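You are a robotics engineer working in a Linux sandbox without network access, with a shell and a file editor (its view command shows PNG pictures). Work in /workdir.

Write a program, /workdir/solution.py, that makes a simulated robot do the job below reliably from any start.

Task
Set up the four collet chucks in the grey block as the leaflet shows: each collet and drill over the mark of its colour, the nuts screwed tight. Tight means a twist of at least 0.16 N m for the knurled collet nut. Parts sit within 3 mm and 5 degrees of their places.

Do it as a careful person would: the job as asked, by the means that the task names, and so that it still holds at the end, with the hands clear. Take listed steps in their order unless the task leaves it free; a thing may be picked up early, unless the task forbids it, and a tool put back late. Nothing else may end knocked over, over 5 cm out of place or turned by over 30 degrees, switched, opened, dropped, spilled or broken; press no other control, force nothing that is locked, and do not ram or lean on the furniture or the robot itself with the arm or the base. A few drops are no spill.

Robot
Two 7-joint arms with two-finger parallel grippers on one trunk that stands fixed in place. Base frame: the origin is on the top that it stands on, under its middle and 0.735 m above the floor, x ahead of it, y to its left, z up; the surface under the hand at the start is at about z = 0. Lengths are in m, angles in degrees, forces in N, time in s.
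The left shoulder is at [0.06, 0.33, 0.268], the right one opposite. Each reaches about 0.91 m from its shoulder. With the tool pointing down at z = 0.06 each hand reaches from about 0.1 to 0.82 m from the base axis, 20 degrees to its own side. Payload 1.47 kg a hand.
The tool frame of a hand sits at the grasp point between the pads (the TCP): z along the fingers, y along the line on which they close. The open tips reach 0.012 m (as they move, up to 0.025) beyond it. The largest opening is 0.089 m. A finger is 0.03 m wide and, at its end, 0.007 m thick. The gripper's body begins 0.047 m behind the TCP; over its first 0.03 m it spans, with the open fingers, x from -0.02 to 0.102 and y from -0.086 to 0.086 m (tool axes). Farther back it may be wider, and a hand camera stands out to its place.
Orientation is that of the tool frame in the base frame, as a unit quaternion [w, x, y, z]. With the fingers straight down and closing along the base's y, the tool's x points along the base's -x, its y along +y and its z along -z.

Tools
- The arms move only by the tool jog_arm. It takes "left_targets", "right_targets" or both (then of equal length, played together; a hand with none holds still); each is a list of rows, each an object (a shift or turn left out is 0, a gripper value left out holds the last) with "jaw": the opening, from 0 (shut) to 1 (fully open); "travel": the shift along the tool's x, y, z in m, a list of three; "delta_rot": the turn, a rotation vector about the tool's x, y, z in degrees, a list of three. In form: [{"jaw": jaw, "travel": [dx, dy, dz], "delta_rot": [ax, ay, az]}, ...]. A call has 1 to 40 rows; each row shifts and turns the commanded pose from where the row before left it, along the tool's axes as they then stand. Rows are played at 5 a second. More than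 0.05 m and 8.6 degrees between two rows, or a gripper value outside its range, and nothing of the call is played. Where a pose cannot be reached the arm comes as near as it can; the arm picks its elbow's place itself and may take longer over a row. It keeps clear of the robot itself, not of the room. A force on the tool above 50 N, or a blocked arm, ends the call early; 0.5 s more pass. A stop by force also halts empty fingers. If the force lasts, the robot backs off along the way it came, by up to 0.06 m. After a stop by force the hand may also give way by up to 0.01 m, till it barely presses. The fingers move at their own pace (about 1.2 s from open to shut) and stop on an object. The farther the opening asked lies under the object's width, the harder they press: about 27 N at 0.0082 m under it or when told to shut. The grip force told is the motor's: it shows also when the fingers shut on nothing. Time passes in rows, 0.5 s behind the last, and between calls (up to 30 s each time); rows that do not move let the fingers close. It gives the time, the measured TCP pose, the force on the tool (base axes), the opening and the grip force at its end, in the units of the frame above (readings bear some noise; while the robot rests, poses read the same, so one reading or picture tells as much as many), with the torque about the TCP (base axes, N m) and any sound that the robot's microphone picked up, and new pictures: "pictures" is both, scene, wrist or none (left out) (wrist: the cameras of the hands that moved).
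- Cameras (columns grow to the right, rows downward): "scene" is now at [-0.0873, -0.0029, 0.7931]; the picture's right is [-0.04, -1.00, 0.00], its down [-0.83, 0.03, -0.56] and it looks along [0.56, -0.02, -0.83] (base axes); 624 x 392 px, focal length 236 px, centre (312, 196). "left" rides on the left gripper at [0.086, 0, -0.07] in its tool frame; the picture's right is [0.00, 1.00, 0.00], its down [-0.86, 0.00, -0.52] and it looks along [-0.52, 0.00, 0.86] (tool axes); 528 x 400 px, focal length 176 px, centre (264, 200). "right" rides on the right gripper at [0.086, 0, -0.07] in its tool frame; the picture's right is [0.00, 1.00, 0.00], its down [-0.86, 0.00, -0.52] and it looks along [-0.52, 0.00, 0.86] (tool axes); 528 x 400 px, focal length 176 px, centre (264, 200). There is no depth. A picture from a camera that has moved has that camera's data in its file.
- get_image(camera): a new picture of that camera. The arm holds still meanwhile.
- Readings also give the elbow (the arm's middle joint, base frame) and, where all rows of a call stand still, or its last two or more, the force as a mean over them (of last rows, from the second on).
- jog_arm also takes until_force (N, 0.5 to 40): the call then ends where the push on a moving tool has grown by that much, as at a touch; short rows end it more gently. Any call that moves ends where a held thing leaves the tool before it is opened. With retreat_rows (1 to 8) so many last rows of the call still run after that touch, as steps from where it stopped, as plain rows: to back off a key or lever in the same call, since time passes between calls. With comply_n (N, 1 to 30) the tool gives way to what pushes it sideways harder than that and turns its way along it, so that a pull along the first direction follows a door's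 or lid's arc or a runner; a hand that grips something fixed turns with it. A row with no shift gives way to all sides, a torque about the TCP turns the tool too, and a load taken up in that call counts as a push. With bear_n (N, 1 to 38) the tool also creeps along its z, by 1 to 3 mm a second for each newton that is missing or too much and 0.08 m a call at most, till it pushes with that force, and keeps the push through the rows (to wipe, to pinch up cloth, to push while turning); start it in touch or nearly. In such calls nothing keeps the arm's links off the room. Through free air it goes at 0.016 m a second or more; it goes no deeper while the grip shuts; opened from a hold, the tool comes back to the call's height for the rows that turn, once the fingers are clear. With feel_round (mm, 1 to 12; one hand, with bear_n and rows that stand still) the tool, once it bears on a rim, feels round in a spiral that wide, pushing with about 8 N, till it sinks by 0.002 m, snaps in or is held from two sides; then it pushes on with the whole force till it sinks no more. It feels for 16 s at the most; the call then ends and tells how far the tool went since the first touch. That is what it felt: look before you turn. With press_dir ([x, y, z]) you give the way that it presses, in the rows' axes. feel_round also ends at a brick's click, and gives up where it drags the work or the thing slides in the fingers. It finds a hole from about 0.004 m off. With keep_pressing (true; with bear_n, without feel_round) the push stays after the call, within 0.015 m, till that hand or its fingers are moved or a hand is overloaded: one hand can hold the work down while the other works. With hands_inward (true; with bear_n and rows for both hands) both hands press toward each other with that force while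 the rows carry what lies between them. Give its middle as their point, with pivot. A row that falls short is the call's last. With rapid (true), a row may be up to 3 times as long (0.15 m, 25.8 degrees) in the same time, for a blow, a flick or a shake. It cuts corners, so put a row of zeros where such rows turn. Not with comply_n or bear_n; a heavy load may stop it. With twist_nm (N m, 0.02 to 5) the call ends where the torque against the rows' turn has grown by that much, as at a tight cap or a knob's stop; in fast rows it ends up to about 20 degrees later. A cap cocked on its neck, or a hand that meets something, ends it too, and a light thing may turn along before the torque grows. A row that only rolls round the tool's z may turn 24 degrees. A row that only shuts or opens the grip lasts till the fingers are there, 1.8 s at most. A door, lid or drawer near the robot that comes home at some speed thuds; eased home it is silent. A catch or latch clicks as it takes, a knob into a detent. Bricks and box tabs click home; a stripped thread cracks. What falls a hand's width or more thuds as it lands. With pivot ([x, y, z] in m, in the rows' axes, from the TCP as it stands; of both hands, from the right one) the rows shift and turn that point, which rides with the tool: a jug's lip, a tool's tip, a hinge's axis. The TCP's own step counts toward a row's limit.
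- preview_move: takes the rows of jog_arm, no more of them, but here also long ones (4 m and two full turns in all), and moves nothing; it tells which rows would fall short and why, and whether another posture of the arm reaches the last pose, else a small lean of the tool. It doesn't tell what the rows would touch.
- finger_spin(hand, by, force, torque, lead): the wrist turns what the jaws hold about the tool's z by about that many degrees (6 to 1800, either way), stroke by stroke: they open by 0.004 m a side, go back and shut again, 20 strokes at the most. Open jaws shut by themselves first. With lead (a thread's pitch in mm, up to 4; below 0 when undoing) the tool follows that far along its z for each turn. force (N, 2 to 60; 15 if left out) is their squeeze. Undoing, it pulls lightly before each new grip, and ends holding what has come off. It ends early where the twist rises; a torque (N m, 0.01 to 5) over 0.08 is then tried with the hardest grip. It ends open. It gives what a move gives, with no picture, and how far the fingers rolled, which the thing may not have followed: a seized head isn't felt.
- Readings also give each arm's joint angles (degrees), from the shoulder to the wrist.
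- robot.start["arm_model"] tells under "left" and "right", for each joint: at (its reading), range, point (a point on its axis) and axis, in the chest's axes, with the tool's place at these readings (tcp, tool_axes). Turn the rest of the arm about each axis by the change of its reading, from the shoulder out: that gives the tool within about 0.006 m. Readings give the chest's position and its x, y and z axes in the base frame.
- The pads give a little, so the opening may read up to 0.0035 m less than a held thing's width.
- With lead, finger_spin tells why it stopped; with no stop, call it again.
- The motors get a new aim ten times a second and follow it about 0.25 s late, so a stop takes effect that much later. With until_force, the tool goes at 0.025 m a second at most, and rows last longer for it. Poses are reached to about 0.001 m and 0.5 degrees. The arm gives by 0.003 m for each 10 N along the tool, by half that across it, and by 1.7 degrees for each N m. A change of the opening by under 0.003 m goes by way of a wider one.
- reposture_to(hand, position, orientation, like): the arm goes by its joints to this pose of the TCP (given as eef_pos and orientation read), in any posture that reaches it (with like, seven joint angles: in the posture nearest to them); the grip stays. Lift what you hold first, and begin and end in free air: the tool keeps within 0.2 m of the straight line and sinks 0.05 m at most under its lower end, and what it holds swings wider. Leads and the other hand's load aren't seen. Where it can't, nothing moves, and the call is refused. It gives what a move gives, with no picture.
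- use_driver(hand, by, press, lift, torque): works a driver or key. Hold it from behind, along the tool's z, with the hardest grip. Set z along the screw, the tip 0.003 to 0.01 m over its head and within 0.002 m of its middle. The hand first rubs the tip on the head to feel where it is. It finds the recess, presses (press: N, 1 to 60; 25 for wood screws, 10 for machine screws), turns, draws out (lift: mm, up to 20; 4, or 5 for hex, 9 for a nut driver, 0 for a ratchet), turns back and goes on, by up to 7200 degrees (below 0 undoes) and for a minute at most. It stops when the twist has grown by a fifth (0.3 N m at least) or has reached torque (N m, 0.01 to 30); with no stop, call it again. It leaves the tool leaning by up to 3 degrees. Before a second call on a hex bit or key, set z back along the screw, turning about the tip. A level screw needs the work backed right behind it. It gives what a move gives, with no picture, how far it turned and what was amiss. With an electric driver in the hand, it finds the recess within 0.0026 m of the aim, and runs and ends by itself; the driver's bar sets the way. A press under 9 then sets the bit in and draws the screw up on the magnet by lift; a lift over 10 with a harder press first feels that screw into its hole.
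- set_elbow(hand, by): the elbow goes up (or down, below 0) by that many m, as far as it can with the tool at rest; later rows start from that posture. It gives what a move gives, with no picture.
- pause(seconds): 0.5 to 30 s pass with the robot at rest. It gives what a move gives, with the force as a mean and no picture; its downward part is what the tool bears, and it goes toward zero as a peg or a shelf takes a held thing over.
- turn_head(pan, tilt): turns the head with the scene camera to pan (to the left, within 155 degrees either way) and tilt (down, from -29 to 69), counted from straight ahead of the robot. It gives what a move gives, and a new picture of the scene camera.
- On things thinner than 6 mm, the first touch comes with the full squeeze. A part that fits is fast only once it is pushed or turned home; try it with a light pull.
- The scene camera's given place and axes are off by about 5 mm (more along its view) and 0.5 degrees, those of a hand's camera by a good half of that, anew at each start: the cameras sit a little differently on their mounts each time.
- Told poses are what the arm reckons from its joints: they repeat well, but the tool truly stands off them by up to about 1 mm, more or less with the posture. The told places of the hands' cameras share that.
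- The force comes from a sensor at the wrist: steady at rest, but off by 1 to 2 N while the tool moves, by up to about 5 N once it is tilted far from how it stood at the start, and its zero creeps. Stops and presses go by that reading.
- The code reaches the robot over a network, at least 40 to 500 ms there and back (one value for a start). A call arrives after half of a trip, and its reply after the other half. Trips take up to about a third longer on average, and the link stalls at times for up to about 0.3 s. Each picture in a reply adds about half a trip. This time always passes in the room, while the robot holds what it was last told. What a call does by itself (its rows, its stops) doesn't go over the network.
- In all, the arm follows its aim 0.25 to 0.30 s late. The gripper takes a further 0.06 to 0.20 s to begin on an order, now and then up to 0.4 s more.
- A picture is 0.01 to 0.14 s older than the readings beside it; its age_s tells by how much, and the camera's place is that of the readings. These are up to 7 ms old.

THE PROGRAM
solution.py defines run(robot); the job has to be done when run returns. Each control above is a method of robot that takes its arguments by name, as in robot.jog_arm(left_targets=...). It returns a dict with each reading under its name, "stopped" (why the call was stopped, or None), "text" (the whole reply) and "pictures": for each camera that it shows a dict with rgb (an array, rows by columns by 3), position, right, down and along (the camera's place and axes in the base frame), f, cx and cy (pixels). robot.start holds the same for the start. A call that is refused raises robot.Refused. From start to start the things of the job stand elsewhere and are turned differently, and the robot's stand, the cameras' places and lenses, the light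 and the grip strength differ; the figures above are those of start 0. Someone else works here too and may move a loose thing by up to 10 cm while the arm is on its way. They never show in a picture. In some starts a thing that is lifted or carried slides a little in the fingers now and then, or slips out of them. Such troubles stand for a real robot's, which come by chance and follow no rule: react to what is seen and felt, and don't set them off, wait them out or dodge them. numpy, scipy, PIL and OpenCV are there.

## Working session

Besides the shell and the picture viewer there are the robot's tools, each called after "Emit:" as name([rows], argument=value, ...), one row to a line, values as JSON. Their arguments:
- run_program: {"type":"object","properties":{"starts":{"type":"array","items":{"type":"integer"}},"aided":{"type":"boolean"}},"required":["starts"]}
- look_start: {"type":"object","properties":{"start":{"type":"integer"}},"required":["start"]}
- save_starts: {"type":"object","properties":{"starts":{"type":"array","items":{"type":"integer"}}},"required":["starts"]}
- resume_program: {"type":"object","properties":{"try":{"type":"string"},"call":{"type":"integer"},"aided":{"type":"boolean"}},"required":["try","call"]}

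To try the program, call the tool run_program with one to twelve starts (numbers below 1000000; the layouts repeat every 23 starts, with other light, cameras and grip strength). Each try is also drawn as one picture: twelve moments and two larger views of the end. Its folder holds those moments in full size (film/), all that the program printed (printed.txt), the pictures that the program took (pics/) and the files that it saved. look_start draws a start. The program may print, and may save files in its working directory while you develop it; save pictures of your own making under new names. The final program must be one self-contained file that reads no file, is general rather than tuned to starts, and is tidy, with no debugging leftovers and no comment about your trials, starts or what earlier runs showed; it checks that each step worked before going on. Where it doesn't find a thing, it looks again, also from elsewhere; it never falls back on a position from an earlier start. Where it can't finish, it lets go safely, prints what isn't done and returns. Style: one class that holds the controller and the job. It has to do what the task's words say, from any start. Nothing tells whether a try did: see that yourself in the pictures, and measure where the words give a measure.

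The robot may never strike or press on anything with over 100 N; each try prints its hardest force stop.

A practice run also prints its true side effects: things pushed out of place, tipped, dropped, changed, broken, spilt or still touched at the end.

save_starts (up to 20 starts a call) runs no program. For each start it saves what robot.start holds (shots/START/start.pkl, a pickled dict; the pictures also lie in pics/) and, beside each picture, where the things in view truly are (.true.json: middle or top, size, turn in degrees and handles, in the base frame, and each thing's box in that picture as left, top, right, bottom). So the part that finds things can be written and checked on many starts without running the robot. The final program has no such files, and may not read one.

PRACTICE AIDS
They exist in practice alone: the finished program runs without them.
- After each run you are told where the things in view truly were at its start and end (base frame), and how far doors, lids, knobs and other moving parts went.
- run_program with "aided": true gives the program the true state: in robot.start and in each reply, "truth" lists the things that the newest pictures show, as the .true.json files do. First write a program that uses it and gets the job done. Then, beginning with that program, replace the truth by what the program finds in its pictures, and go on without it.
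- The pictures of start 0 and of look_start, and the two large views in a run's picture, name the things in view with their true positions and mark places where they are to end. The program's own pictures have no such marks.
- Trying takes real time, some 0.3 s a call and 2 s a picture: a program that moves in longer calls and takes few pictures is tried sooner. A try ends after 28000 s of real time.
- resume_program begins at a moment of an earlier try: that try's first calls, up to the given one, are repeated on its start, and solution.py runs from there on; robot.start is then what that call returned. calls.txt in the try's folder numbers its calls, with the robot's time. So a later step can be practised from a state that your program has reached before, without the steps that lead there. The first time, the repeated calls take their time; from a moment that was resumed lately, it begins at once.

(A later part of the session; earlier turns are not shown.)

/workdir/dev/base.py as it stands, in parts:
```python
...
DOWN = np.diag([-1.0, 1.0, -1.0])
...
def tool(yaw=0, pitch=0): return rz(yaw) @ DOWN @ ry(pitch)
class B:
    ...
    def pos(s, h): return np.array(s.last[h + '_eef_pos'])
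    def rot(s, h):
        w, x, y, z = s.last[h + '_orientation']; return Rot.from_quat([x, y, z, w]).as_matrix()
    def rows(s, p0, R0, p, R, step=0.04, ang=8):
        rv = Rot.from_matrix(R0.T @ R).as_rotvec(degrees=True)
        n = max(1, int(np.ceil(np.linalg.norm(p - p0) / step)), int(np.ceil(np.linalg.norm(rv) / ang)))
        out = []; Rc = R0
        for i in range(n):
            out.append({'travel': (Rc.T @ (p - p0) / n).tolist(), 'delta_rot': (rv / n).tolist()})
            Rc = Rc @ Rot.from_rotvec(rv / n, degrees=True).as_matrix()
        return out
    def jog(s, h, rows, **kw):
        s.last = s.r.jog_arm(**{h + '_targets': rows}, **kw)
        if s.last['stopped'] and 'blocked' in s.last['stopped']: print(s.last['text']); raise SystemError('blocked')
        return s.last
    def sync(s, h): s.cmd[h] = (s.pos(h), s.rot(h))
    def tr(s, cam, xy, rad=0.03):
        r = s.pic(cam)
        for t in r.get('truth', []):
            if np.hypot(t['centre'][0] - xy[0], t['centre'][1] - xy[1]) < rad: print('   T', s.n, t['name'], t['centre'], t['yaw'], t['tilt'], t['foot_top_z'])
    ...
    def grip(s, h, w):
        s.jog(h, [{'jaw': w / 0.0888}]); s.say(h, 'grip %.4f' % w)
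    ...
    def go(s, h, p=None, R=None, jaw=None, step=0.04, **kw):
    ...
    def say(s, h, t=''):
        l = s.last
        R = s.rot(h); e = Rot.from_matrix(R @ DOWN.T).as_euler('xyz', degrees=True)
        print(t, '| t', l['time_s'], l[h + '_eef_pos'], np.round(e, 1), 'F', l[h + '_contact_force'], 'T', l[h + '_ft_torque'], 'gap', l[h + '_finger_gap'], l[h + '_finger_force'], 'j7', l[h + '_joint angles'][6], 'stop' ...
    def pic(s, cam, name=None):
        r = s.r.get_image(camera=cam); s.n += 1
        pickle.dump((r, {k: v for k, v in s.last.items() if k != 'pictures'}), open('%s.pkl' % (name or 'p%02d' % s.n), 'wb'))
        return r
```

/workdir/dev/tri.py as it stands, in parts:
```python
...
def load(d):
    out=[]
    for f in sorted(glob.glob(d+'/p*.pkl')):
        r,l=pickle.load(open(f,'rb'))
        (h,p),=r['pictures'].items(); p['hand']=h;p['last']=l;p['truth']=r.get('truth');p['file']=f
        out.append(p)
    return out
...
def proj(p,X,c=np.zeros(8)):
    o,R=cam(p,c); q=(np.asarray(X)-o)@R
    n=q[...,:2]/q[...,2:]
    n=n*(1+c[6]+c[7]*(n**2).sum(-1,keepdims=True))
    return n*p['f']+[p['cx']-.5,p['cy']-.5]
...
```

Emit:
resume_program(try="008_start0", call=47, aided=true)

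```text
start 0: the program ran to its end; ended at 193 s after 19 calls; force stops 0; side effects: none; picture: runs/009_start0/film.png
truly, at the start (base frame, m): collet chuck middle [0.496, -0.284, 0.048], turned -176.0 degrees; six millimetre collet middle [0.476, 0.22, 0.018], turned 105.0 degrees; six millimetre drill middle [0.377, 0.282, 0.05], turned 116.0 degrees; collet chuck middle [0.462, -0.207, 0.048], turned 134.0 degrees; eight millimetre collet middle [0.539, 0.255, 0.018], turned 128.0 degrees; eight millimetre drill middle [0.343, 0.351, 0.053], turned 116.0 degrees; collet chuck middle [0.422, -0.316, 0.048], turned -146.0 degrees; ten millimetre collet middle [0.537, 0.426, 0.018], turned 56.0 degrees; ten millimetre drill middle [0.394, 0.248, 0.056], turned 116.0 degrees; collet chuck middle [0.389, -0.24, 0.048], turned 79.0 degrees; twelve millimetre collet middle [0.536, 0.309, 0.018], turned 114.0 degrees; twelve millimetre drill middle [0.36, 0.317, 0.059], turned 116.0 degrees; knurled collet nut middle [0.538, -0.102, 0.012], turned 16.0 degrees; knurled collet nut middle [0.482, -0.032, 0.012], turned 26.0 degrees; knurled collet nut middle [0.543, 0.04, 0.012], turned -29.0 degrees; knurled collet nut middle [0.556, 0.148, 0.012], turned 22.0 degrees
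truly, at the end (base frame, m): collet chuck middle [0.41, 0.153, 0.049], turned 91.0 degrees; six millimetre collet middle [0.476, 0.22, 0.018], turned 105.0 degrees; six millimetre drill middle [0.377, 0.282, 0.05], turned 116.0 degrees; collet chuck middle [0.462, -0.207, 0.048], turned 134.0 degrees; eight millimetre collet middle [0.539, 0.255, 0.018], turned 128.0 degrees; eight millimetre drill middle [0.343, 0.351, 0.053], turned 116.0 degrees; collet chuck middle [0.422, -0.316, 0.048], turned -146.0 degrees; ten millimetre collet middle [0.537, 0.426, 0.018], turned 56.0 degrees; ten millimetre drill middle [0.394, 0.248, 0.056], turned 116.0 degrees; collet chuck middle [0.389, -0.24, 0.048], turned 79.0 degrees; twelve millimetre collet middle [0.41, 0.153, 0.088], turned 24.0 degrees; twelve millimetre drill middle [0.36, 0.317, 0.059], turned 116.0 degrees; knurled collet nut middle [0.482, -0.032, 0.012], turned 26.0 degrees; knurled collet nut middle [0.543, 0.04, 0.012], turned -29.0 degrees; knurled collet nut middle [0.41, 0.153, 0.094], turned 23.0 degrees; drill block middle [0.369, 0.299, 0.016], turned 116.0 degrees
16] [ -0.1  -0.1 179.8] F [-0.4, 0.0, -1.4] T [0.0, -0.06, -0.01] gap 0.0416 26.8 j7 21.3 stop False 
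go [0.4096 0.1526 0.16  ] | t 96.1 [0.4093, 0.1525, 0.1602] [ -0.    0.1 179.7] F [-0.1, 0.1, -0.8] T [-0.02, 0.01, -0.01] gap 0.0416 26.3 j7 25.2 stop False 
go [0.41 0.03 0.14] | t 97.7 [0.4099, 0.0296, 0.14] [ -0.1 -50.1  89.9] F [0.1, -0.8, -0.2] T [0.05, -0.01, 0.01] gap 0.0888 0.1 j7 53.2 stop False 
go [0.4096 0.1526 0.11  ] | t 101.8 [0.4091, 0.1521, 0.1186] [ -0.1  -0.1 179.8] F [-0.5, -0.3, 0.4] T [0.06, -0.01, -0.01] gap 0.0416 27.2 j7 25.9 stop True 
    > stopped in row 16 (left hand): force 's line, as far along as the tool got
   T 1 collet chuck [0.41, 0.152, 0.049] 90.0 0 [0.006, 0.092]
   T 1 twelve millimetre collet [0.41, 0.152, 0.088] 23.0 0 [0.07, 0.105]
   T 1 knurled collet nut [0.41, 0.152, 0.098] 22.0 0 [0.087, 0.11]
spin | t 123.0 [0.4096, 0.1519, 0.1175] [ 0.  -0.1 -0.7] F [-0.4, -0.3, -0.1] T [0.04, -0.06, -0.01] gap 0.0621 0.0 j7 -153.8 stop False 
    > fingers rolled: 360.0
    > strokes: 3
    > fingers rolled: 360.0
    > strokes: 3
   T 3 collet chuck [0.41, 0.152, 0.049] 89.0 0 [0.006, 0.092]
   T 3 twelve millimetre collet [0.41, 0.152, 0.088] 22.0 0 [0.07, 0.105]
   T 3 knurled collet nut [0.41, 0.152, 0.097] 21.0 0 [0.085, 0.108]
{'stopped': None, 'time_s': 123.0, 'chest position': [0.0001, -0.0001, 0.268], 'chest axes': [[1.0, 0.0, 0.0], [0.0, 1.0, 0.0], [0.0, 0.0, 1.0]], 'head pan, tilt': [-2.3, 56.3], 'fingers rolled': 360.0, 'strokes': 3}
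spin | t 153.7 [0.4101, 0.1517, 0.1156] [ 0.3  0.1 -0.7] F [-0.3, -0.2, 0.0] T [0.02, -0.05, 0.0] gap 0.0621 0.1 j7 -153.7 stop False 
    > fingers rolled: 360.0
    > strokes: 3
    > fingers rolled: 360.0
    > strokes: 3
   T 5 collet chuck [0.41, 0.152, 0.049] 89.0 0 [0.006, 0.092]
   T 5 twelve millimetre collet [0.41, 0.152, 0.088] 21.0 0 [0.07, 0.105]
   T 5 knurled collet nut [0.41, 0.152, 0.095] 21.0 0 [0.084, 0.107]
spin | t 192.4 [0.41, 0.1523, 0.114] [-0.3 -0.1 57.8] F [-0.3, -0.2, -0.2] T [0.02, -0.07, -0.01] gap 0.0621 0.0 j7 -95.9 stop True 
    > fingers rolled: 308.0
    > strokes: 4
    > stopped: the twist at the wrist rose to the torque asked for
    > fingers rolled: 308.0
    > strokes: 4
    > stopped: the twist at the wrist rose to the torque asked for
   T 7 collet chuck [0.41, 0.153, 0.049] 91.0 0 [0.006, 0.092]
   T 7 twelve millimetre collet [0.41, 0.153, 0.088] 24.0 0 [0.07, 0.105]
   T 7 knurled collet nut [0.41, 0.153, 0.094] 23.0 0 [0.082, 0.105]
```

```bash
cd /workdir; ls runs; grep -vE "T .* (collet chuck|twelve)" runs/009*/printed.txt | tail -n +8 | cut -c1-300 | awk '!s[$0]++'
```

```text
002_start1
004_start0
005_start0
006_start0
007_start0
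008_start0
009_start0
go [0.4096 0.1526 0.11  ] | t 101.8 [0.4091, 0.1521, 0.1186] [ -0.1  -0.1 179.8] F [-0.5, -0.3, 0.4] T [0.06, -0.01, -0.01] gap 0.0416 27.2 j7 25.9 stop True 
    > stopped in row 16 (left hand): force 's line, as far along as the tool got
   T 1 knurled collet nut [0.41, 0.152, 0.098] 22.0 0 [0.087, 0.11]
spin | t 123.0 [0.4096, 0.1519, 0.1175] [ 0.  -0.1 -0.7] F [-0.4, -0.3, -0.1] T [0.04, -0.06, -0.01] gap 0.0621 0.0 j7 -153.8 stop False 
    > fingers rolled: 360.0
    > strokes: 3
   T 3 knurled collet nut [0.41, 0.152, 0.097] 21.0 0 [0.085, 0.108]
{'stopped': None, 'time_s': 123.0, 'chest position': [0.0001, -0.0001, 0.268], 'chest axes': [[1.0, 0.0, 0.0], [0.0, 1.0, 0.0], [0.0, 0.0, 1.0]], 'head pan, tilt': [-2.3, 56.3], 'fingers rolled': 360.0, 'strokes': 3}
spin | t 153.7 [0.4101, 0.1517, 0.1156] [ 0.3  0.1 -0.7] F [-0.3, -0.2, 0.0] T [0.02, -0.05, 0.0] gap 0.0621 0.1 j7 -153.7 stop False 
   T 5 knurled collet nut [0.41, 0.152, 0.095] 21.0 0 [0.084, 0.107]
spin | t 192.4 [0.41, 0.1523, 0.114] [-0.3 -0.1 57.8] F [-0.3, -0.2, -0.2] T [0.02, -0.07, -0.01] gap 0.0621 0.0 j7 -95.9 stop True 
    > fingers rolled: 308.0
    > strokes: 4
    > stopped: the twist at the wrist rose to the torque asked for
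   T 7 knurled collet nut [0.41, 0.153, 0.094] 23.0 0 [0.082, 0.105]
```

```bash
cd /workdir; cat dev/base.py > solution.py; cat >> solution.py <<'E'
def run(robot):
    b = B(robot); h='right'; L='left'
    b.go(L,[0.41,0.2,0.22],tool(270),jaw=1)
    b.go(h,[0.41,-0.03,0.16],tool(90),jaw=0.05/0.0888)
    b.go(L,[0.41,0.05,0.25],tool(270,-59)); b.pic(L)
    b.go(L,[0.41,0.04,0.27],tool(270,-70)); b.pic(L)
    b.grip(h,0.042); b.pic(L)
    b.grip(h,0.02); b.pic(L)
    b.grip(h,0.05)
    b.go(L,[0.41,0.085,0.27],tool(270,-70))
    b.go(h,[0.41,-0.03,0.16],tool(180)); b.pic(L)
    b.go(h,[0.41,-0.03,0.12],tool(180)); b.pic(L)
E
cat > /tmp/a.py <<'E'
import sys; sys.path.insert(0,'/workdir/dev')
from tri import *
from PIL import Image,ImageDraw
P=load(sorted(glob.glob('runs/*'))[-1]);c=pickle.load(open('dev/cal0.pkl','rb'))['leftall'][:8]
def plane(p,ax,off=0):
    l=p['last'];w,x,y,z=l['right_orientation'];R=Rot.from_quat([x,y,z,w]).as_matrix()
    a,b=np.meshgrid(np.arange(-.11,.11,.00025),np.arange(-.14,.04,.00025))
    X=np.stack([a if ax==0 else 0*a+off,a if ax==1 else 0*a+off,b],-1)@R.T+l['right_eef_pos']
    uv=proj(p,X,c).astype(np.float32)
    im=cv2.remap(p['rgb'],uv[...,0],uv[...,1],cv2.INTER_CUBIC)
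    im=Image.fromarray((255*(im/255.)**.6).astype(np.uint8));d=ImageDraw.Draw(im)
    for u in range(-100,101,10):
        for v in range(-130,40,10):
            q=((u+110)*4,(v+140)*4);d.ellipse([q[0]-1,q[1]-1,q[0]+1,q[1]+1],fill='red' if u and v else 'cyan')
        d.text(((u+110)*4-6,2),str(u),fill='blue')
    for v in range(-130,40,10): d.text((2,(v+140)*4-5),str(v),fill='blue')
    return np.array(im)
Image.fromarray(np.vstack([np.hstack([plane(P[1],1),plane(P[3],1)]),np.hstack([plane(P[4],0),plane(P[5],0)])])).save('pics/a.png')
E
```

```text
(no output)
```

Emit:
resume_program(try="008_start0", call=47, aided=true)

```text
start 0: the program ran to its end; ended at 108 s after 16 calls; force stops 0; side effects: none; picture: runs/010_start0/film.png
truly, at the start (base frame, m): collet chuck middle [0.496, -0.284, 0.048], turned -176.0 degrees; six millimetre collet middle [0.476, 0.22, 0.018], turned 105.0 degrees; six millimetre drill middle [0.377, 0.282, 0.05], turned 116.0 degrees; collet chuck middle [0.462, -0.207, 0.048], turned 134.0 degrees; eight millimetre collet middle [0.539, 0.255, 0.018], turned 128.0 degrees; eight millimetre drill middle [0.343, 0.351, 0.053], turned 116.0 degrees; collet chuck middle [0.422, -0.316, 0.048], turned -146.0 degrees; ten millimetre collet middle [0.537, 0.426, 0.018], turned 56.0 degrees; ten millimetre drill middle [0.394, 0.248, 0.056], turned 116.0 degrees; collet chuck middle [0.389, -0.24, 0.048], turned 79.0 degrees; twelve millimetre collet middle [0.536, 0.309, 0.018], turned 114.0 degrees; twelve millimetre drill middle [0.36, 0.317, 0.059], turned 116.0 degrees; knurled collet nut middle [0.538, -0.102, 0.012], turned 16.0 degrees; knurled collet nut middle [0.482, -0.032, 0.012], turned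 26.0 degrees; knurled collet nut middle [0.543, 0.04, 0.012], turned -29.0 degrees; knurled collet nut middle [0.556, 0.148, 0.012], turned 22.0 degrees
truly, at the end (base frame, m): collet chuck middle [0.41, 0.152, 0.049], turned 90.0 degrees; six millimetre collet middle [0.476, 0.22, 0.018], turned 105.0 degrees; collet chuck middle [0.462, -0.207, 0.048], turned 134.0 degrees; eight millimetre collet middle [0.539, 0.255, 0.018], turned 128.0 degrees; eight millimetre drill middle [0.343, 0.351, 0.053], turned 116.0 degrees; collet chuck middle [0.422, -0.316, 0.048], turned -146.0 degrees; ten millimetre collet middle [0.537, 0.426, 0.018], turned 56.0 degrees; ten millimetre drill middle [0.394, 0.248, 0.056], turned 116.0 degrees; collet chuck middle [0.389, -0.24, 0.048], turned 79.0 degrees; twelve millimetre collet middle [0.41, 0.152, 0.088], turned 23.0 degrees; twelve millimetre drill middle [0.36, 0.317, 0.059], turned 116.0 degrees; knurled collet nut middle [0.538, -0.102, 0.012], turned 16.0 degrees; knurled collet nut middle [0.482, -0.032, 0.012], turned 26.0 degrees; knurled collet nut middle [0.543, 0.04, 0.012], turned -29.0 degrees; knurled collet nut middle [0.556, 0.148, 0.012], turned 22.0 degrees; leaflet middle [0.17, 0.01, 0.133], turned 87.0 degrees
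go [0.41 0.2  0.22] | t 88.8 [0.4102, 0.1999, 0.2197] [  0.3  -0.3 -90.3] F [-0.2, -0.2, -0.1] T [0.04, -0.04, -0.01] gap 0.0883 0.1 j7 105.5 stop False 
go [ 0.41 -0.03  0.16] | t 91.0 [0.4103, -0.0301, 0.16] [-0.2 -0.3 90.2] F [0.1, -0.1, 0.5] T [0.01, 0.01, 0.02] gap 0.0504 0.0 j7 131.7 stop False 
go [0.41 0.05 0.25] | t 93.6 [0.4095, 0.0492, 0.2503] [  0.4 -59.  -90.7] F [-0.7, 0.0, 0.0] T [0.0, -0.05, 0.07] gap 0.0883 0.1 j7 60.2 stop False 
go [0.41 0.04 0.27] | t 95.3 [0.409, 0.0399, 0.2702] [ -0.4 -69.9 -90. ] F [-0.2, 0.0, -0.1] T [-0.01, -0.01, 0.02] gap 0.0883 0.1 j7 53.0 stop False 
grip 0.0420 | t 97.0 [0.4101, -0.0302, 0.1599] [-0.1  0.2 90.2] F [-0.1, -0.3, 0.5] T [0.02, -0.02, 0.0] gap 0.0424 0.1 j7 132.1 stop False 
grip 0.0200 | t 99.0 [0.4101, -0.0302, 0.1599] [-0.1  0.2 90.2] F [0.1, -0.2, 0.4] T [0.01, 0.01, 0.0] gap 0.0203 0.1 j7 132.1 stop False 
grip 0.0500 | t 101.1 [0.4101, -0.0302, 0.1599] [-0.1  0.2 90.2] F [-0.1, -0.2, 0.3] T [0.01, -0.02, 0.01] gap 0.0504 0.1 j7 132.1 stop False 
go [0.41  0.085 0.27 ] | t 102.4 [0.4084, 0.0846, 0.2703] [ -0.6 -69.9 -89.7] F [-0.1, -0.5, -0.1] T [0.02, -0.01, 0.0] gap 0.0883 0.1 j7 52.3 stop False 
go [ 0.41 -0.03  0.16] | t 105.7 [0.4103, -0.0303, 0.1605] [ -0.1   0.1 179.9] F [0.2, -0.1, 0.3] T [0.01, 0.02, 0.01] gap 0.0504 0.0 j7 42.1 stop False 
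go [ 0.41 -0.03  0.12] | t 107.4 [0.4102, -0.0298, 0.1204] [ -0.    0.1 179.9] F [0.1, -0.3, 0.7] T [0.03, 0.01, 0.0] gap 0.0504 0.1 j7 44.2 stop False
```

```bash
cd /workdir; python /tmp/a.py
```

```text
(no output)
```

View /workdir/pics/a.png

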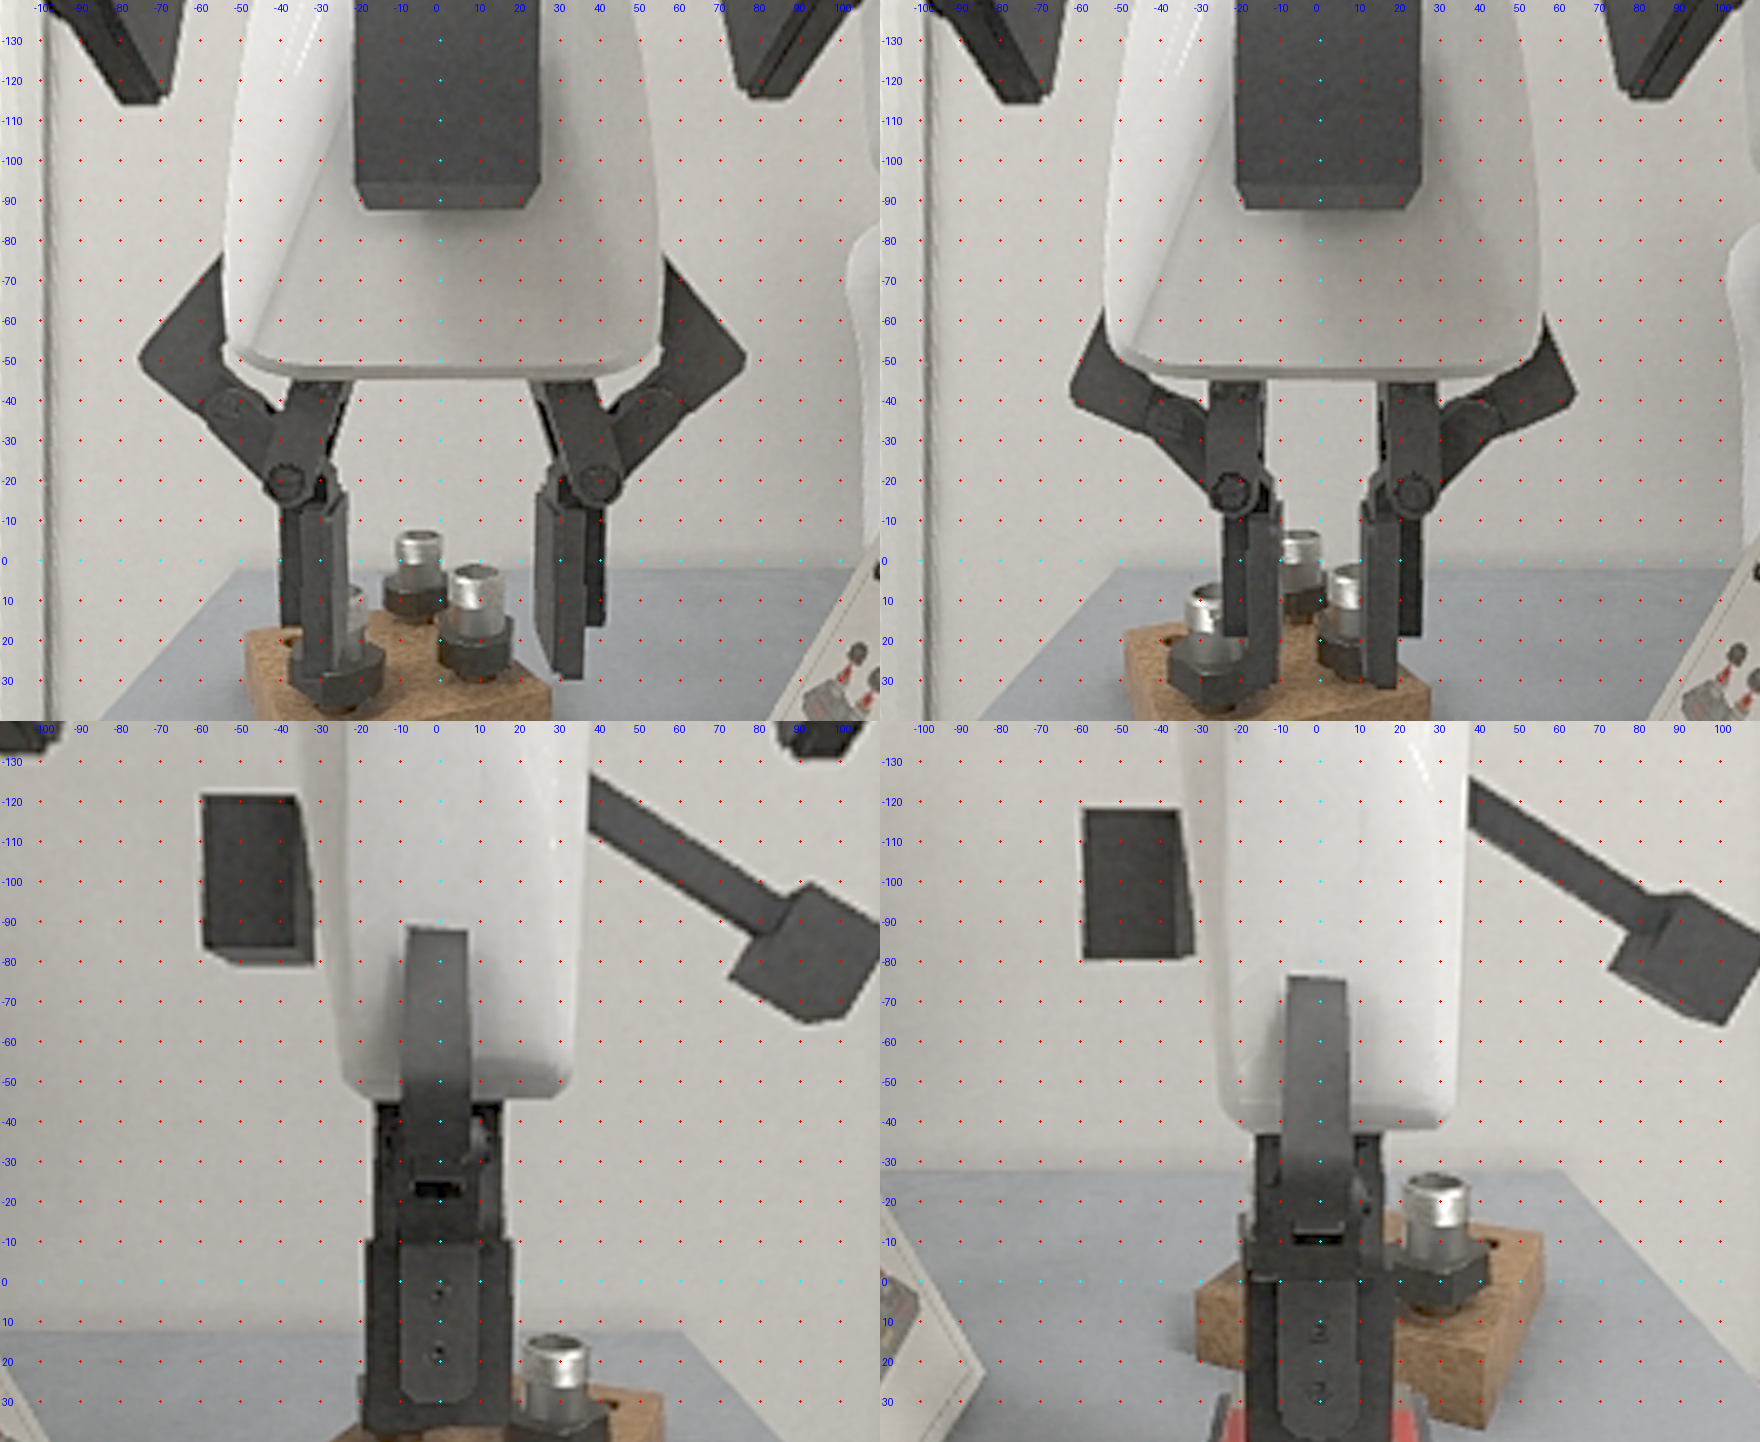

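```bash
cd /workdir; cat dev/base.py > solution.py; cat >> solution.py <<'E'
def run(robot):
    b = B(robot); h='left'
    def at(xy,z): return np.array([xy[0],xy[1],z])
    H=np.array([0.4096,0.04005+0.1125])
    c=(0.556,0.148)
    b.go(h,at(c,0.23),tool(180),jaw=0.6)
    b.go(h,at(c,0.05))
    for z in (0.0465,0.0455,0.0445,0.0435,0.0425):
        b.go(h,at(c,z+0.003),step=0.003);b.go(h,at(c,z),step=0.0015); b.grip(h,0.030); b.grip(h,0.052)
    b.go(h,at(c,0.07))
    def pose(xy,z,yaw,th=28):
        R=tool(yaw,-th); return at(xy,z)-R@[0.002,0,0.024],R
    b.go(h,*pose(c,0.06,180)); b.go(h,*pose(c,0.010,180),step=0.005,until_force=4); b.pic(h); b.grip(h,0); b.tr(h,c)
    b.go(h,*pose(c,0.21,180),step=0.02)
    b.go(h,*pose(H,0.21,200)); b.go('right',[0.41,0.03,0.17],tool(90,-50),jaw=1)
    b.go(h,*pose(H,0.13,200),until_force=4,step=0.005); b.tr(h,H); b.pic('right')
    b.go(h,*pose(H,0.09,200),until_force=3,step=0.002); b.tr(h,H); b.pic('right')
    z=(b.pos(h)+b.rot(h)@[0.002,0,0.024])[2]; print('z',z)
    def arc(y0,y1,z0,z1,step=8,**kw):
        n=int(np.ceil(abs(y1-y0)/step)); rows=[]; p0,R0=b.cmd[h]
        for t in np.arange(1,n+1)/n:
            p,R=pose(H,z0+(z1-z0)*t,y0+(y1-y0)*t); rows+=b.rows(p0,R0,p,R,ang=8.6); p0,R0=p,R
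        b.jog(h,rows,**kw); b.cmd[h]=(p0,R0)
        if b.last['stopped']: b.sync(h)
        b.say(h,'arc %.0f'%y1)
        return Rot.from_matrix(b.rot(h)@DOWN.T).as_euler('xyz',degrees=True)[2]%360
    tot=0
    for i in range(7):
        b.grip(h,0.05); arc(200,340,z,z); b.grip(h,0); 
        if i==0: print(b.last['left_joint angles'],b.last['left_elbow'])
        arc(340,200,z,z-0.0015*140/360,twist_nm=0.2); z-=0.0015*140/360; tot+=140
        if i in(0,6): b.tr(h,H,0.004)
    b.grip(h,0.05); arc(200,340,z,z); b.grip(h,0); y=340
    while y>205:
        st=10 if y>270 else 4
        arc(y,y-st,z,z); y-=st
        if abs(b.last['left_ft_torque'][2])>1.2: break
    b.grip(h,0.05); b.tr(h,H,0.004); b.pic('right')
E
```

```text
(no output)
```

Emit:
resume_program(try="008_start0", call=67, aided=true)

```text
start 0: the program ran to its end; ended at 309 s after 97 calls; force stops 0; side effects: none; picture: runs/011_start0/film.png
truly, at the start (base frame, m): collet chuck middle [0.496, -0.284, 0.048], turned -176.0 degrees; six millimetre collet middle [0.476, 0.22, 0.018], turned 105.0 degrees; six millimetre drill middle [0.377, 0.282, 0.05], turned 116.0 degrees; collet chuck middle [0.462, -0.207, 0.048], turned 134.0 degrees; eight millimetre collet middle [0.539, 0.255, 0.018], turned 128.0 degrees; eight millimetre drill middle [0.343, 0.351, 0.053], turned 116.0 degrees; collet chuck middle [0.422, -0.316, 0.048], turned -146.0 degrees; ten millimetre collet middle [0.537, 0.426, 0.018], turned 56.0 degrees; ten millimetre drill middle [0.394, 0.248, 0.056], turned 116.0 degrees; collet chuck middle [0.389, -0.24, 0.048], turned 79.0 degrees; twelve millimetre collet middle [0.536, 0.309, 0.018], turned 114.0 degrees; twelve millimetre drill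 middle [0.36, 0.317, 0.059], turned 116.0 degrees; knurled collet nut middle [0.538, -0.102, 0.012], turned 16.0 degrees; knurled collet nut middle [0.482, -0.032, 0.012], turned 26.0 degrees; knurled collet nut middle [0.543, 0.04, 0.012], turned -29.0 degrees; knurled collet nut middle [0.556, 0.148, 0.012], turned 22.0 degrees
truly, at the end (base frame, m): collet chuck middle [0.41, 0.152, 0.049], turned 89.0 degrees; six millimetre collet middle [0.476, 0.22, 0.018], turned 105.0 degrees; six millimetre drill middle [0.377, 0.282, 0.05], turned 116.0 degrees; collet chuck middle [0.462, -0.207, 0.048], turned 134.0 degrees; eight millimetre collet middle [0.539, 0.255, 0.018], turned 128.0 degrees; eight millimetre drill middle [0.343, 0.351, 0.053], turned 116.0 degrees; collet chuck middle [0.422, -0.316, 0.048], turned -146.0 degrees; ten millimetre collet middle [0.537, 0.426, 0.018], turned 56.0 degrees; ten millimetre drill middle [0.394, 0.248, 0.056], turned 116.0 degrees; collet chuck middle [0.389, -0.24, 0.048], turned 79.0 degrees; twelve millimetre collet middle [0.41, 0.152, 0.088], turned 22.0 degrees; twelve millimetre drill middle [0.411, 0.152, 0.124], turned -26.0 degrees; knurled collet nut middle [0.538, -0.102, 0.012], turned 16.0 degrees; knurled collet nut middle [0.482, -0.032, 0.012], turned 26.0 degrees; knurled collet nut middle [0.543, 0.04, 0.012], turned -29.0 degrees; knurled collet nut middle [0.41, 0.152, 0.094], turned 37.0 degrees
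[-6.7, 5.2, 19.0] T [-0.09, 0.17, 0.1] gap 0.012 27.1 j7 64.4 stop False 
arc 254 | t 292.1 [0.4132, 0.1598, 0.1345] [  -0.1  -28.2 -105.5] F [-7.7, 5.6, 20.2] T [0.05, 0.25, 0.03] gap 0.0115 26.7 j7 61.7 stop False 
arc 250 | t 293.1 [0.414, 0.1596, 0.1343] [  -0.1  -28.3 -109.5] F [-8.3, 5.6, 21.1] T [0.06, 0.23, 0.07] gap 0.0115 26.9 j7 59.0 stop False 
arc 246 | t 294.2 [0.4145, 0.1593, 0.1344] [  -0.3  -28.3 -113.4] F [-8.6, 6.0, 21.1] T [-0.01, 0.24, 0.1] gap 0.0115 26.8 j7 56.5 stop False 
arc 242 | t 295.2 [0.4152, 0.1594, 0.1344] [  -0.4  -28.5 -117.2] F [-8.6, 6.0, 21.3] T [0.01, 0.23, 0.13] gap 0.0115 27.1 j7 54.0 stop False 
arc 238 | t 296.3 [0.4159, 0.1589, 0.1346] [  -0.6  -28.2 -121.3] F [-8.1, 7.3, 20.7] T [0.0, 0.26, 0.03] gap 0.0115 26.9 j7 51.8 stop False 
arc 234 | t 297.3 [0.4164, 0.1587, 0.1346] [  -0.3  -28.2 -125.6] F [-8.0, 7.7, 21.6] T [0.12, 0.26, 0.06] gap 0.0115 27.6 j7 49.1 stop False 
arc 230 | t 298.4 [0.4168, 0.1583, 0.1344] [  -0.4  -28.2 -129.4] F [-8.6, 7.8, 21.9] T [0.16, 0.32, 0.04] gap 0.0115 26.5 j7 46.7 stop False 
arc 226 | t 299.5 [0.4173, 0.158, 0.1344] [  -0.3  -28.1 -133.5] F [-6.5, 7.6, 20.7] T [0.13, 0.28, 0.05] gap 0.0115 26.5 j7 44.2 stop False 
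arc 222 | t 300.6 [0.4182, 0.1573, 0.1344] [  -0.7  -28.2 -137. ] F [-7.7, 7.5, 22.1] T [0.14, 0.27, 0.04] gap 0.0115 27.1 j7 42.3 stop False 
arc 218 | t 301.6 [0.4187, 0.157, 0.1344] [  -0.6  -28.3 -141.2] F [-7.8, 7.9, 22.3] T [0.11, 0.28, 0.08] gap 0.0115 26.8 j7 39.8 stop False 
arc 214 | t 302.7 [0.4188, 0.1564, 0.1346] [  -0.5  -28.1 -145.4] F [-8.3, 7.5, 22.4] T [0.13, 0.3, 0.13] gap 0.0115 26.7 j7 37.3 stop False 
arc 210 | t 303.7 [0.4194, 0.1558, 0.1343] [  -0.7  -28.4 -148.9] F [-7.5, 7.6, 22.5] T [0.16, 0.26, 0.15] gap 0.0115 27.1 j7 35.3 stop False 
arc 206 | t 304.9 [0.4194, 0.1551, 0.1346] [  -0.9  -28.2 -153.1] F [-8.1, 8.3, 22.1] T [0.29, 0.2, 0.06] gap 0.0115 26.3 j7 33.1 stop False 
arc 202 | t 305.9 [0.4198, 0.1547, 0.1346] [  -0.8  -28.4 -156.8] F [-8.2, 8.4, 22.6] T [0.29, 0.22, 0.18] gap 0.0115 27.6 j7 30.7 stop False 
grip 0.0500 | t 308.4 [0.4196, 0.1548, 0.1346] [  -0.7  -28.5 -157. ] F [-0.5, -0.4, -0.2] T [0.03, -0.06, -0.02] gap 0.0496 0.2 j7 30.6 stop False 
   T 9 collet chuck [0.41, 0.152, 0.049] 89.0 0 [0.006, 0.092]
   T 9 twelve millimetre collet [0.41, 0.152, 0.088] 22.0 0 [0.07, 0.105]
   T 9 twelve millimetre drill [0.411, 0.152, 0.124] -26.0 0 [0.07, 0.178]
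   T 9 knurled collet nut [0.41, 0.152, 0.094] 37.0 0 [0.082, 0.105]
```

```bash
cd /workdir; f=runs/011*/printed.txt; grep "grip 0.030" $f | cut -c1-150; sed -n '24,50p' $f | cut -c1-165; echo ...; tail -36 $f | sed -E 's/\| t [0-9.]+ \[[^]]*\] \[[^]]*\]//' | cut -c1-120
```

```text
grip 0.0300 | t 123.7 [0.5575, 0.1487, 0.0482] [   0.1    0.1 -180. ] F [-0.1, 0.0, 3.2] T [0.03, -0.02, 0.0] gap 0.0301 0.0 j7 25.8 stop False 
grip 0.0300 | t 129.3 [0.5579, 0.1483, 0.0481] [   0.1    0.3 -180. ] F [-1.0, 0.1, 4.8] T [0.07, -0.02, -0.01] gap 0.0301 0.0 j7 25.9 stop False 
grip 0.0300 | t 135.5 [0.557, 0.148, 0.0482] [   0.1    0.3 -180. ] F [-0.5, 0.0, 0.1] T [0.03, -0.03, -0.01] gap 0.0301 0.3 j7 26.0 stop True 
grip 0.0300 | t 142.0 [0.5569, 0.1476, 0.0466] [  0.2   0.6 179.9] F [-0.9, -0.7, 4.5] T [0.05, 0.01, -0.01] gap 0.0344 11.0 j7 26.1 stop False 
grip 0.0300 | t 149.2 [0.5573, 0.1478, 0.0455] [   0.2    0.3 -180. ] F [-1.5, 0.6, 5.1] T [0.06, -0.03, -0.03] gap 0.0352 15.0 j7 26.0 stop False 
go [0.556 0.148 0.07 ] | t 152.4 [0.5552, 0.1484, 0.0693] [   0.1    0.3 -180. ] F [-0.6, -0.3, 0.0] T [0.04, -0.09, -0.01] gap 0.052 0.1 j7 25.4 stop False 
go [0.5655 0.148  0.0821] | t 154.2 [0.5655, 0.1482, 0.0814] [  -0.2  -28.1 -179.8] F [-0.4, -0.1, -0.4] T [0.01, -0.02, -0.01] gap 0.0525 0.1 j7 19.5 stop False 
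go [0.5655 0.148  0.0321] | t 157.0 [0.5657, 0.1486, 0.0322] [  -0.2  -28.1 -179.8] F [-0.3, -0.2, -0.1] T [0.03, -0.03, -0.02] gap 0.0525 0.0 j7 19.1 stop False 
grip 0.0000 | t 158.9 [0.5657, 0.1488, 0.0325] [  -0.2  -28.  -179.8] F [-0.3, -0.2, 0.0] T [0.04, -0.05, -0.02] gap 0.0403 26.7 j7 19.1 stop False 
   T 2 knurled collet nut [0.561, 0.149, 0.012] 15.0 0 [0.0, 0.023]
go [0.5655 0.148  0.2321] | t 162.2 [0.5652, 0.1486, 0.2325] [  -0.2  -28.1 -179.8] F [-0.6, -0.3, -1.3] T [0.04, -0.06, -0.04] gap 0.0403 26.9 j7 21.1 stop False 
go [0.4185 0.1558 0.2321] | t 164.7 [0.4195, 0.1546, 0.2337] [  -0.3  -27.9 -160.2] F [-0.3, -0.1, -1.1] T [0.01, -0.03, -0.01] gap 0.0403 26.9 j7 33.2 stop False 
go [0.41 0.03 0.17] | t 166.3 [0.4107, 0.0306, 0.1698] [ -0.1 -50.   89.9] F [0.3, -0.2, 0.0] T [0.01, 0.02, 0.04] gap 0.0888 0.0 j7 59.4 stop False 
go [0.4185 0.1558 0.1521] | t 171.2 [0.4184, 0.1559, 0.1532] [  -0.3  -28.  -159.6] F [-0.3, -0.4, -1.0] T [0.04, -0.04, -0.02] gap 0.0403 27.1 j7 31.1 stop False 
   T 3 collet chuck [0.41, 0.152, 0.049] 90.0 0 [0.006, 0.092]
   T 3 twelve millimetre collet [0.409, 0.152, 0.088] 23.0 0 [0.07, 0.105]
   T 3 twelve millimetre drill [0.409, 0.152, 0.124] 90.0 0 [0.07, 0.178]
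   T 3 knurled collet nut [0.414, 0.154, 0.132] 35.0 0 [0.121, 0.144]
go [0.4185 0.1558 0.1121] | t 176.3 [0.4178, 0.1556, 0.1243] [  -0.2  -28.  -159.6] F [-0.4, -0.1, 0.3] T [-0.01, -0.01, -0.01] gap 0.0403 26.9 j7 30.4 stop True 
    > stopped in row 18 (left hand): force 's line, as far along as the tool got
   T 5 collet chuck [0.41, 0.152, 0.049] 90.0 0 [0.006, 0.092]
   T 5 twelve millimetre collet [0.41, 0.152, 0.088] 23.0 0 [0.07, 0.105]
   T 5 twelve millimetre drill [0.41, 0.152, 0.124] 90.0 0 [0.07, 0.178]
   T 5 knurled collet nut [0.413, 0.154, 0.103] 35.0 0 [0.092, 0.115]
z 0.10216315803163493
grip 0.0500 | t 179.0 [0.4178, 0.1556, 0.1243] [  -0.2  -28.  -159.6] F [-0.3, -0.1, -0.1] T [0.0, -0.03, 0.0] gap 0.0499 0.1 j7 30.4 stop False 
arc 340 | t 183.4 [0.4003, 0.1561, 0.1251] [ -0.1 -27.7 -19.8] F [-0.4, -0.2, 0.0] T [0.02, -0.07, 0.01] gap 0.0499 0.0 j7 153.7 stop False 
grip 0.0000 | t 185.6 [0.4003, 0.1556, 0.1254] [ -0.2 -27.9 -19.9] F [-0.2, 0.2, 0.3] T [-0.01, -0.04, 0.0] gap 0.0413 26.3 j7 153.4 stop False 
[-7.2, -22.1, 47.7, 163.6, 50.5, 8.0, 153.4] [-0.0118, 0.282, 0.553]
arc 200 | t 190.1 [0.4195, 0.1558, 0.1249] [  -0.   -28.  -160.3] F [3.1, 0.1, 1.8] T [-0.04, -0.13, 0.05] gap 0.0408 26.6 j7 29.6 stop False 
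   T 7 collet chuck [0.41, 0.152, 0.049] 89.0 0 [0.006, 0.092]
   T 7 twelve millimetre collet [0.41, 0.152, 0.088] 29.0 0 [0.07, 0.105]
...
   T 8 collet chuck [0.41, 0.152, 0.049] 89.0 0 [0.006, 0.092]
   T 8 twelve millimetre collet [0.41, 0.151, 0.088] 29.0 0 [0.07, 0.105]
   T 8 twelve millimetre drill [0.411, 0.151, 0.124] 83.0 1 [0.07, 0.178]
   T 8 knurled collet nut [0.41, 0.152, 0.094] 89.0 0 [0.082, 0.105]
grip 0.0500  F [-0.4, 0.0, -0.3] T [-0.02, -0.05, 0.01] gap 0.0499 0.0 j7 29.1 stop False 
arc 340  F [-0.2, -0.3, -0.1] T [0.03, -0.06, 0.02] gap 0.0499 0.1 j7 160.5 stop False 
grip 0.0000  F [-6.3, 8.7, 13.1] T [0.24, 0.02, 0.1] gap 0.0317 26.8 j7 161.6 stop False 
arc 330  F [-12.2, 8.3, 22.0] T [0.28, 0.25, 0.04] gap 0.0253 26.6 j7 144.2 stop False 
arc 320  F [-11.7, 10.6, 24.0] T [0.17, 0.13, 0.15] gap 0.012 26.9 j7 127.5 stop False 
arc 310  F [-11.6, 10.4, 22.8] T [0.16, 0.14, 0.11] gap 0.012 27.0 j7 113.1 stop False 
arc 300  F [-11.5, 8.8, 22.3] T [0.11, 0.22, 0.07] gap 0.012 27.1 j7 100.2 stop False 
arc 290  F [-9.4, 8.5, 20.2] T [0.07, 0.15, 0.15] gap 0.012 26.7 j7 90.6 stop False 
arc 280  F [-8.8, 6.8, 19.8] T [0.04, 0.2, 0.08] gap 0.012 27.1 j7 81.6 stop False 
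arc 270  F [-7.8, 5.9, 19.1] T [-0.09, 0.19, 0.0] gap 0.012 26.7 j7 73.0 stop False 
arc 266  F [-6.9, 4.9, 19.5] T [-0.13, 0.2, 0.06] gap 0.012 26.8 j7 69.7 stop False 
arc 262  F [-6.1, 4.8, 19.2] T [-0.13, 0.25, 0.04] gap 0.012 26.8 j7 67.0 stop False 
arc 258  F [-6.7, 5.2, 19.0] T [-0.09, 0.17, 0.1] gap 0.012 27.1 j7 64.4 stop False 
arc 254  F [-7.7, 5.6, 20.2] T [0.05, 0.25, 0.03] gap 0.0115 26.7 j7 61.7 stop False 
arc 250  F [-8.3, 5.6, 21.1] T [0.06, 0.23, 0.07] gap 0.0115 26.9 j7 59.0 stop False 
arc 246  F [-8.6, 6.0, 21.1] T [-0.01, 0.24, 0.1] gap 0.0115 26.8 j7 56.5 stop False 
arc 242  F [-8.6, 6.0, 21.3] T [0.01, 0.23, 0.13] gap 0.0115 27.1 j7 54.0 stop False 
arc 238  F [-8.1, 7.3, 20.7] T [0.0, 0.26, 0.03] gap 0.0115 26.9 j7 51.8 stop False 
arc 234  F [-8.0, 7.7, 21.6] T [0.12, 0.26, 0.06] gap 0.0115 27.6 j7 49.1 stop False 
arc 230  F [-8.6, 7.8, 21.9] T [0.16, 0.32, 0.04] gap 0.0115 26.5 j7 46.7 stop False 
arc 226  F [-6.5, 7.6, 20.7] T [0.13, 0.28, 0.05] gap 0.0115 26.5 j7 44.2 stop False 
arc 222  F [-7.7, 7.5, 22.1] T [0.14, 0.27, 0.04] gap 0.0115 27.1 j7 42.3 stop False 
arc 218  F [-7.8, 7.9, 22.3] T [0.11, 0.28, 0.08] gap 0.0115 26.8 j7 39.8 stop False 
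arc 214  F [-8.3, 7.5, 22.4] T [0.13, 0.3, 0.13] gap 0.0115 26.7 j7 37.3 stop False 
arc 210  F [-7.5, 7.6, 22.5] T [0.16, 0.26, 0.15] gap 0.0115 27.1 j7 35.3 stop False 
arc 206  F [-8.1, 8.3, 22.1] T [0.29, 0.2, 0.06] gap 0.0115 26.3 j7 33.1 stop False 
arc 202  F [-8.2, 8.4, 22.6] T [0.29, 0.22, 0.18] gap 0.0115 27.6 j7 30.7 stop False 
grip 0.0500  F [-0.5, -0.4, -0.2] T [0.03, -0.06, -0.02] gap 0.0496 0.2 j7 30.6 stop False 
   T 9 collet chuck [0.41, 0.152, 0.049] 89.0 0 [0.006, 0.092]
   T 9 twelve millimetre collet [0.41, 0.152, 0.088] 22.0 0 [0.07, 0.105]
   T 9 twelve millimetre drill [0.411, 0.152, 0.124] -26.0 0 [0.07, 0.178]
   T 9 knurled collet nut [0.41, 0.152, 0.094] 37.0 0 [0.082, 0.105]
```

```bash
cd /workdir; cat > dev/sweep.py <<'E'
import numpy as np,sys
sys.path.insert(0,'dev')
from base import tool
def box(x,y,z,d=0.002):
    g=[np.linspace(a,b,int(abs(b-a)/d)+2) for a,b in(x,y,z)]
    P=np.stack(np.meshgrid(*g,indexing='ij'),-1);m=np.ones(P.shape[:3],bool);m[1:-1,1:-1,1:-1]=0
    return P[m]
def hand(g):
    tip=0.0235
    half=[box((-.015,.015),(g/2,g/2+.007),(tip-.037,tip)),box((-.008,.008),(g/2+.007,g/2+.014),(tip-.045,tip-.009)),box((-.0135,.0135),(g/2,g/2+.018),(-.047,-.014))]
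    poly=np.array([(0.044,-0.018),(0.060,-0.035),(0.076,-0.050),(0.055,-0.077)])+[(g-.05)*.42,0]
    for a,b in zip(poly,poly[1:]):
        for t in np.linspace(0,1,12):
            for x in np.linspace(-.006,.006,7): half.append([[x,*(a+t*(b-a))]])
    for z in np.arange(-.047,-.13,-.002):
        x0=np.interp(-z,[.047,.052,.08,.13],[-.017,-.02,-.028,-.035]);x1=np.interp(-z,[.047,.052,.13],[.024,.027,.036]);y1=np.interp(-z,[.047,.052,.06,.13],[.04,.05,.053,.047])
        P=box((x0,x1),(0,y1),(z,z))[::2]; r=.008
        dx=np.maximum(np.maximum(x0+r-P[:,0],P[:,0]-x1+r),0);dy=np.maximum(P[:,1]-y1+r,0);h=np.hypot(dx,dy)
        half.append(P[(h<=r+1e-4)&((h>r-.002)|(z>-.05))])
    half+=[box((-.056,-.03),(0,.018),(-.12,-.08),.003),box((.07,.105),(0,.021),(-.1,-.064),.003)]
    P=np.vstack(half);return np.vstack([P,P*[1,-1,1]])
G=hand(0.048)
top=[.160,.166,.172,.178];rad=[.003,.004,.005,.006]
def clear(k,W):
    m=1
    for j in range(4):
        r=np.hypot(W[:,0],W[:,1]-(j-k)*.075)
        for R,T in [(rad[j],top[j])]+([(.021,.11)] if j!=k else []):
            a,b=r-R,W[:,2]-T
            m=min(m,np.where((a>0)&(b>0),np.hypot(a,b),np.maximum(a,b)).min())
    return min(m,W[:,2].min()-.057)
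if __name__=='__main__':
  for k in (2,1,3,0):
    out=[]
    for th in (0,10,15,20,25,30,40,50,-20,-25,-30,-40,-50,-60,-70):
      for off in (-.009,0,.009):
        for z in (.092,.096):
            ys=np.arange(0,360,3); c=[]
            for y in ys:
                R=tool(y,th); c.append(clear(k,(G-[off,0,.0235])@R.T+[0,0,z]))
            ok=np.array(c)>.002; ok2=np.r_[ok,ok];best=(0,0);run=0
            for i,o in enumerate(ok2):
                run=run+1 if o else 0
                if run>best[0]: best=(run,i)
            out.append((min(360,(best[0]-1)*3),th,off,z,((best[1]-best[0]+1)*3)%360,round(max(c),4)))
    out.sort(reverse=True); print(k,out[:14])
E
time python dev/sweep.py
```

```text
2 [(66, -20, 0, 0.096, 57, np.float64(0.0023)), (60, 30, -0.009, 0.096, 240, np.float64(0.0023)), (60, -20, 0, 0.092, 60, np.float64(0.0021)), (54, 50, 0.009, 0.096, 153, np.float64(0.0168)), (54, 50, 0, 0.096, 153, np.float64(0.016)), (54, 50, 0, 0.092, 153, np.float64(0.016)), (54, 40, 0.009, 0.096, 153, np.float64(0.0166)), (54, 40, 0.009, 0.092, 153, np.float64(0.0166)), (54, 25, 0, 0.096, 243, np.float64(0.0028)), (54, 20, 0.009, 0.096, 243, np.float64(0.0041)), (54, -40, -0.009, 0.096, 153, np.float64(0.0166)), (54, -40, -0.009, 0.092, 153, np.float64(0.0166)), (54, -50, 0, 0.096, 153, np.float64(0.0148)), (54, -50, 0, 0.092, 153, np.float64(0.0108))]
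1 [(174, 15, -0.009, 0.096, 183, np.float64(0.002)), (138, 20, -0.009, 0.096, 201, np.float64(0.0035)), (138, -20, 0.009, 0.096, 21, np.float64(0.0034)), (126, 25, -0.009, 0.096, 207, np.float64(0.0054)), (126, 20, 0, 0.096, 207, np.float64(0.0034)), (126, -20, 0, 0.096, 27, np.float64(0.0046)), (126, -25, 0.009, 0.096, 27, np.float64(0.0054)), (120, 30, -0.009, 0.096, 210, np.float64(0.0079)), (84, -25, 0.009, 0.092, 48, np.float64(0.0024)), (72, 25, 0, 0.096, 234, np.float64(0.0057)), (72, -20, 0, 0.092, 54, np.float64(0.0037)), (66, 30, -0.009, 0.092, 237, np.float64(0.0044)), (66, 25, 0, 0.092, 237, np.float64(0.004)), (66, 20, 0.009, 0.096, 237, np.float64(0.0062))]
3 [(234, 50, 0.009, 0.096, 333, np.float64(0.018)), (234, 50, 0, 0.096, 333, np.float64(0.018)), (234, 50, 0, 0.092, 333, np.float64(0.018)), (234, 40, 0.009, 0.096, 333, np.float64(0.018)), (234, 40, 0.009, 0.092, 333, np.float64(0.018)), (234, -40, -0.009, 0.096, 153, np.float64(0.018)), (234, -40, -0.009, 0.092, 153, np.float64(0.018)), (234, -50, 0, 0.096, 153, np.float64(0.0148)), (234, -50, 0, 0.092, 153, np.float64(0.0108)), (234, -50, -0.009, 0.096, 153, np.float64(0.0079)), (228, 50, 0.009, 0.092, 336, np.float64(0.0166)), (228, 50, -0.009, 0.096, 336, np.float64(0.018)), (228, 50, -0.009, 0.092, 336, np.float64(0.018)), (228, -50, 0.009, 0.096, 156, np.float64(0.018))]
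0 [(234, 50, 0.009, 0.096, 153, np.float64(0.0206)), (234, 50, 0, 0.096, 153, np.float64(0.021)), (234, 50, 0, 0.092, 153, np.float64(0.021)), (234, 40, 0.009, 0.096, 153, np.float64(0.021)), (234, 40, 0.009, 0.092, 153, np.float64(0.0196)), (234, -40, -0.009, 0.096, 333, np.float64(0.021)), (234, -40, -0.009, 0.092, 333, np.float64(0.0196)), (234, -50, 0, 0.096, 333, np.float64(0.0148)), (234, -50, 0, 0.092, 333, np.float64(0.0108)), (234, -50, -0.009, 0.096, 333, np.float64(0.0079)), (228, 50, 0.009, 0.092, 156, np.float64(0.0166)), (228, 50, -0.009, 0.096, 156, np.float64(0.021)), (228, 50, -0.009, 0.092, 156, np.float64(0.021)), (228, 40, 0, 0.096, 156, np.float64(0.021))]
real	2m9.631s
user	1m54.379s
sys	0m15.335s
```

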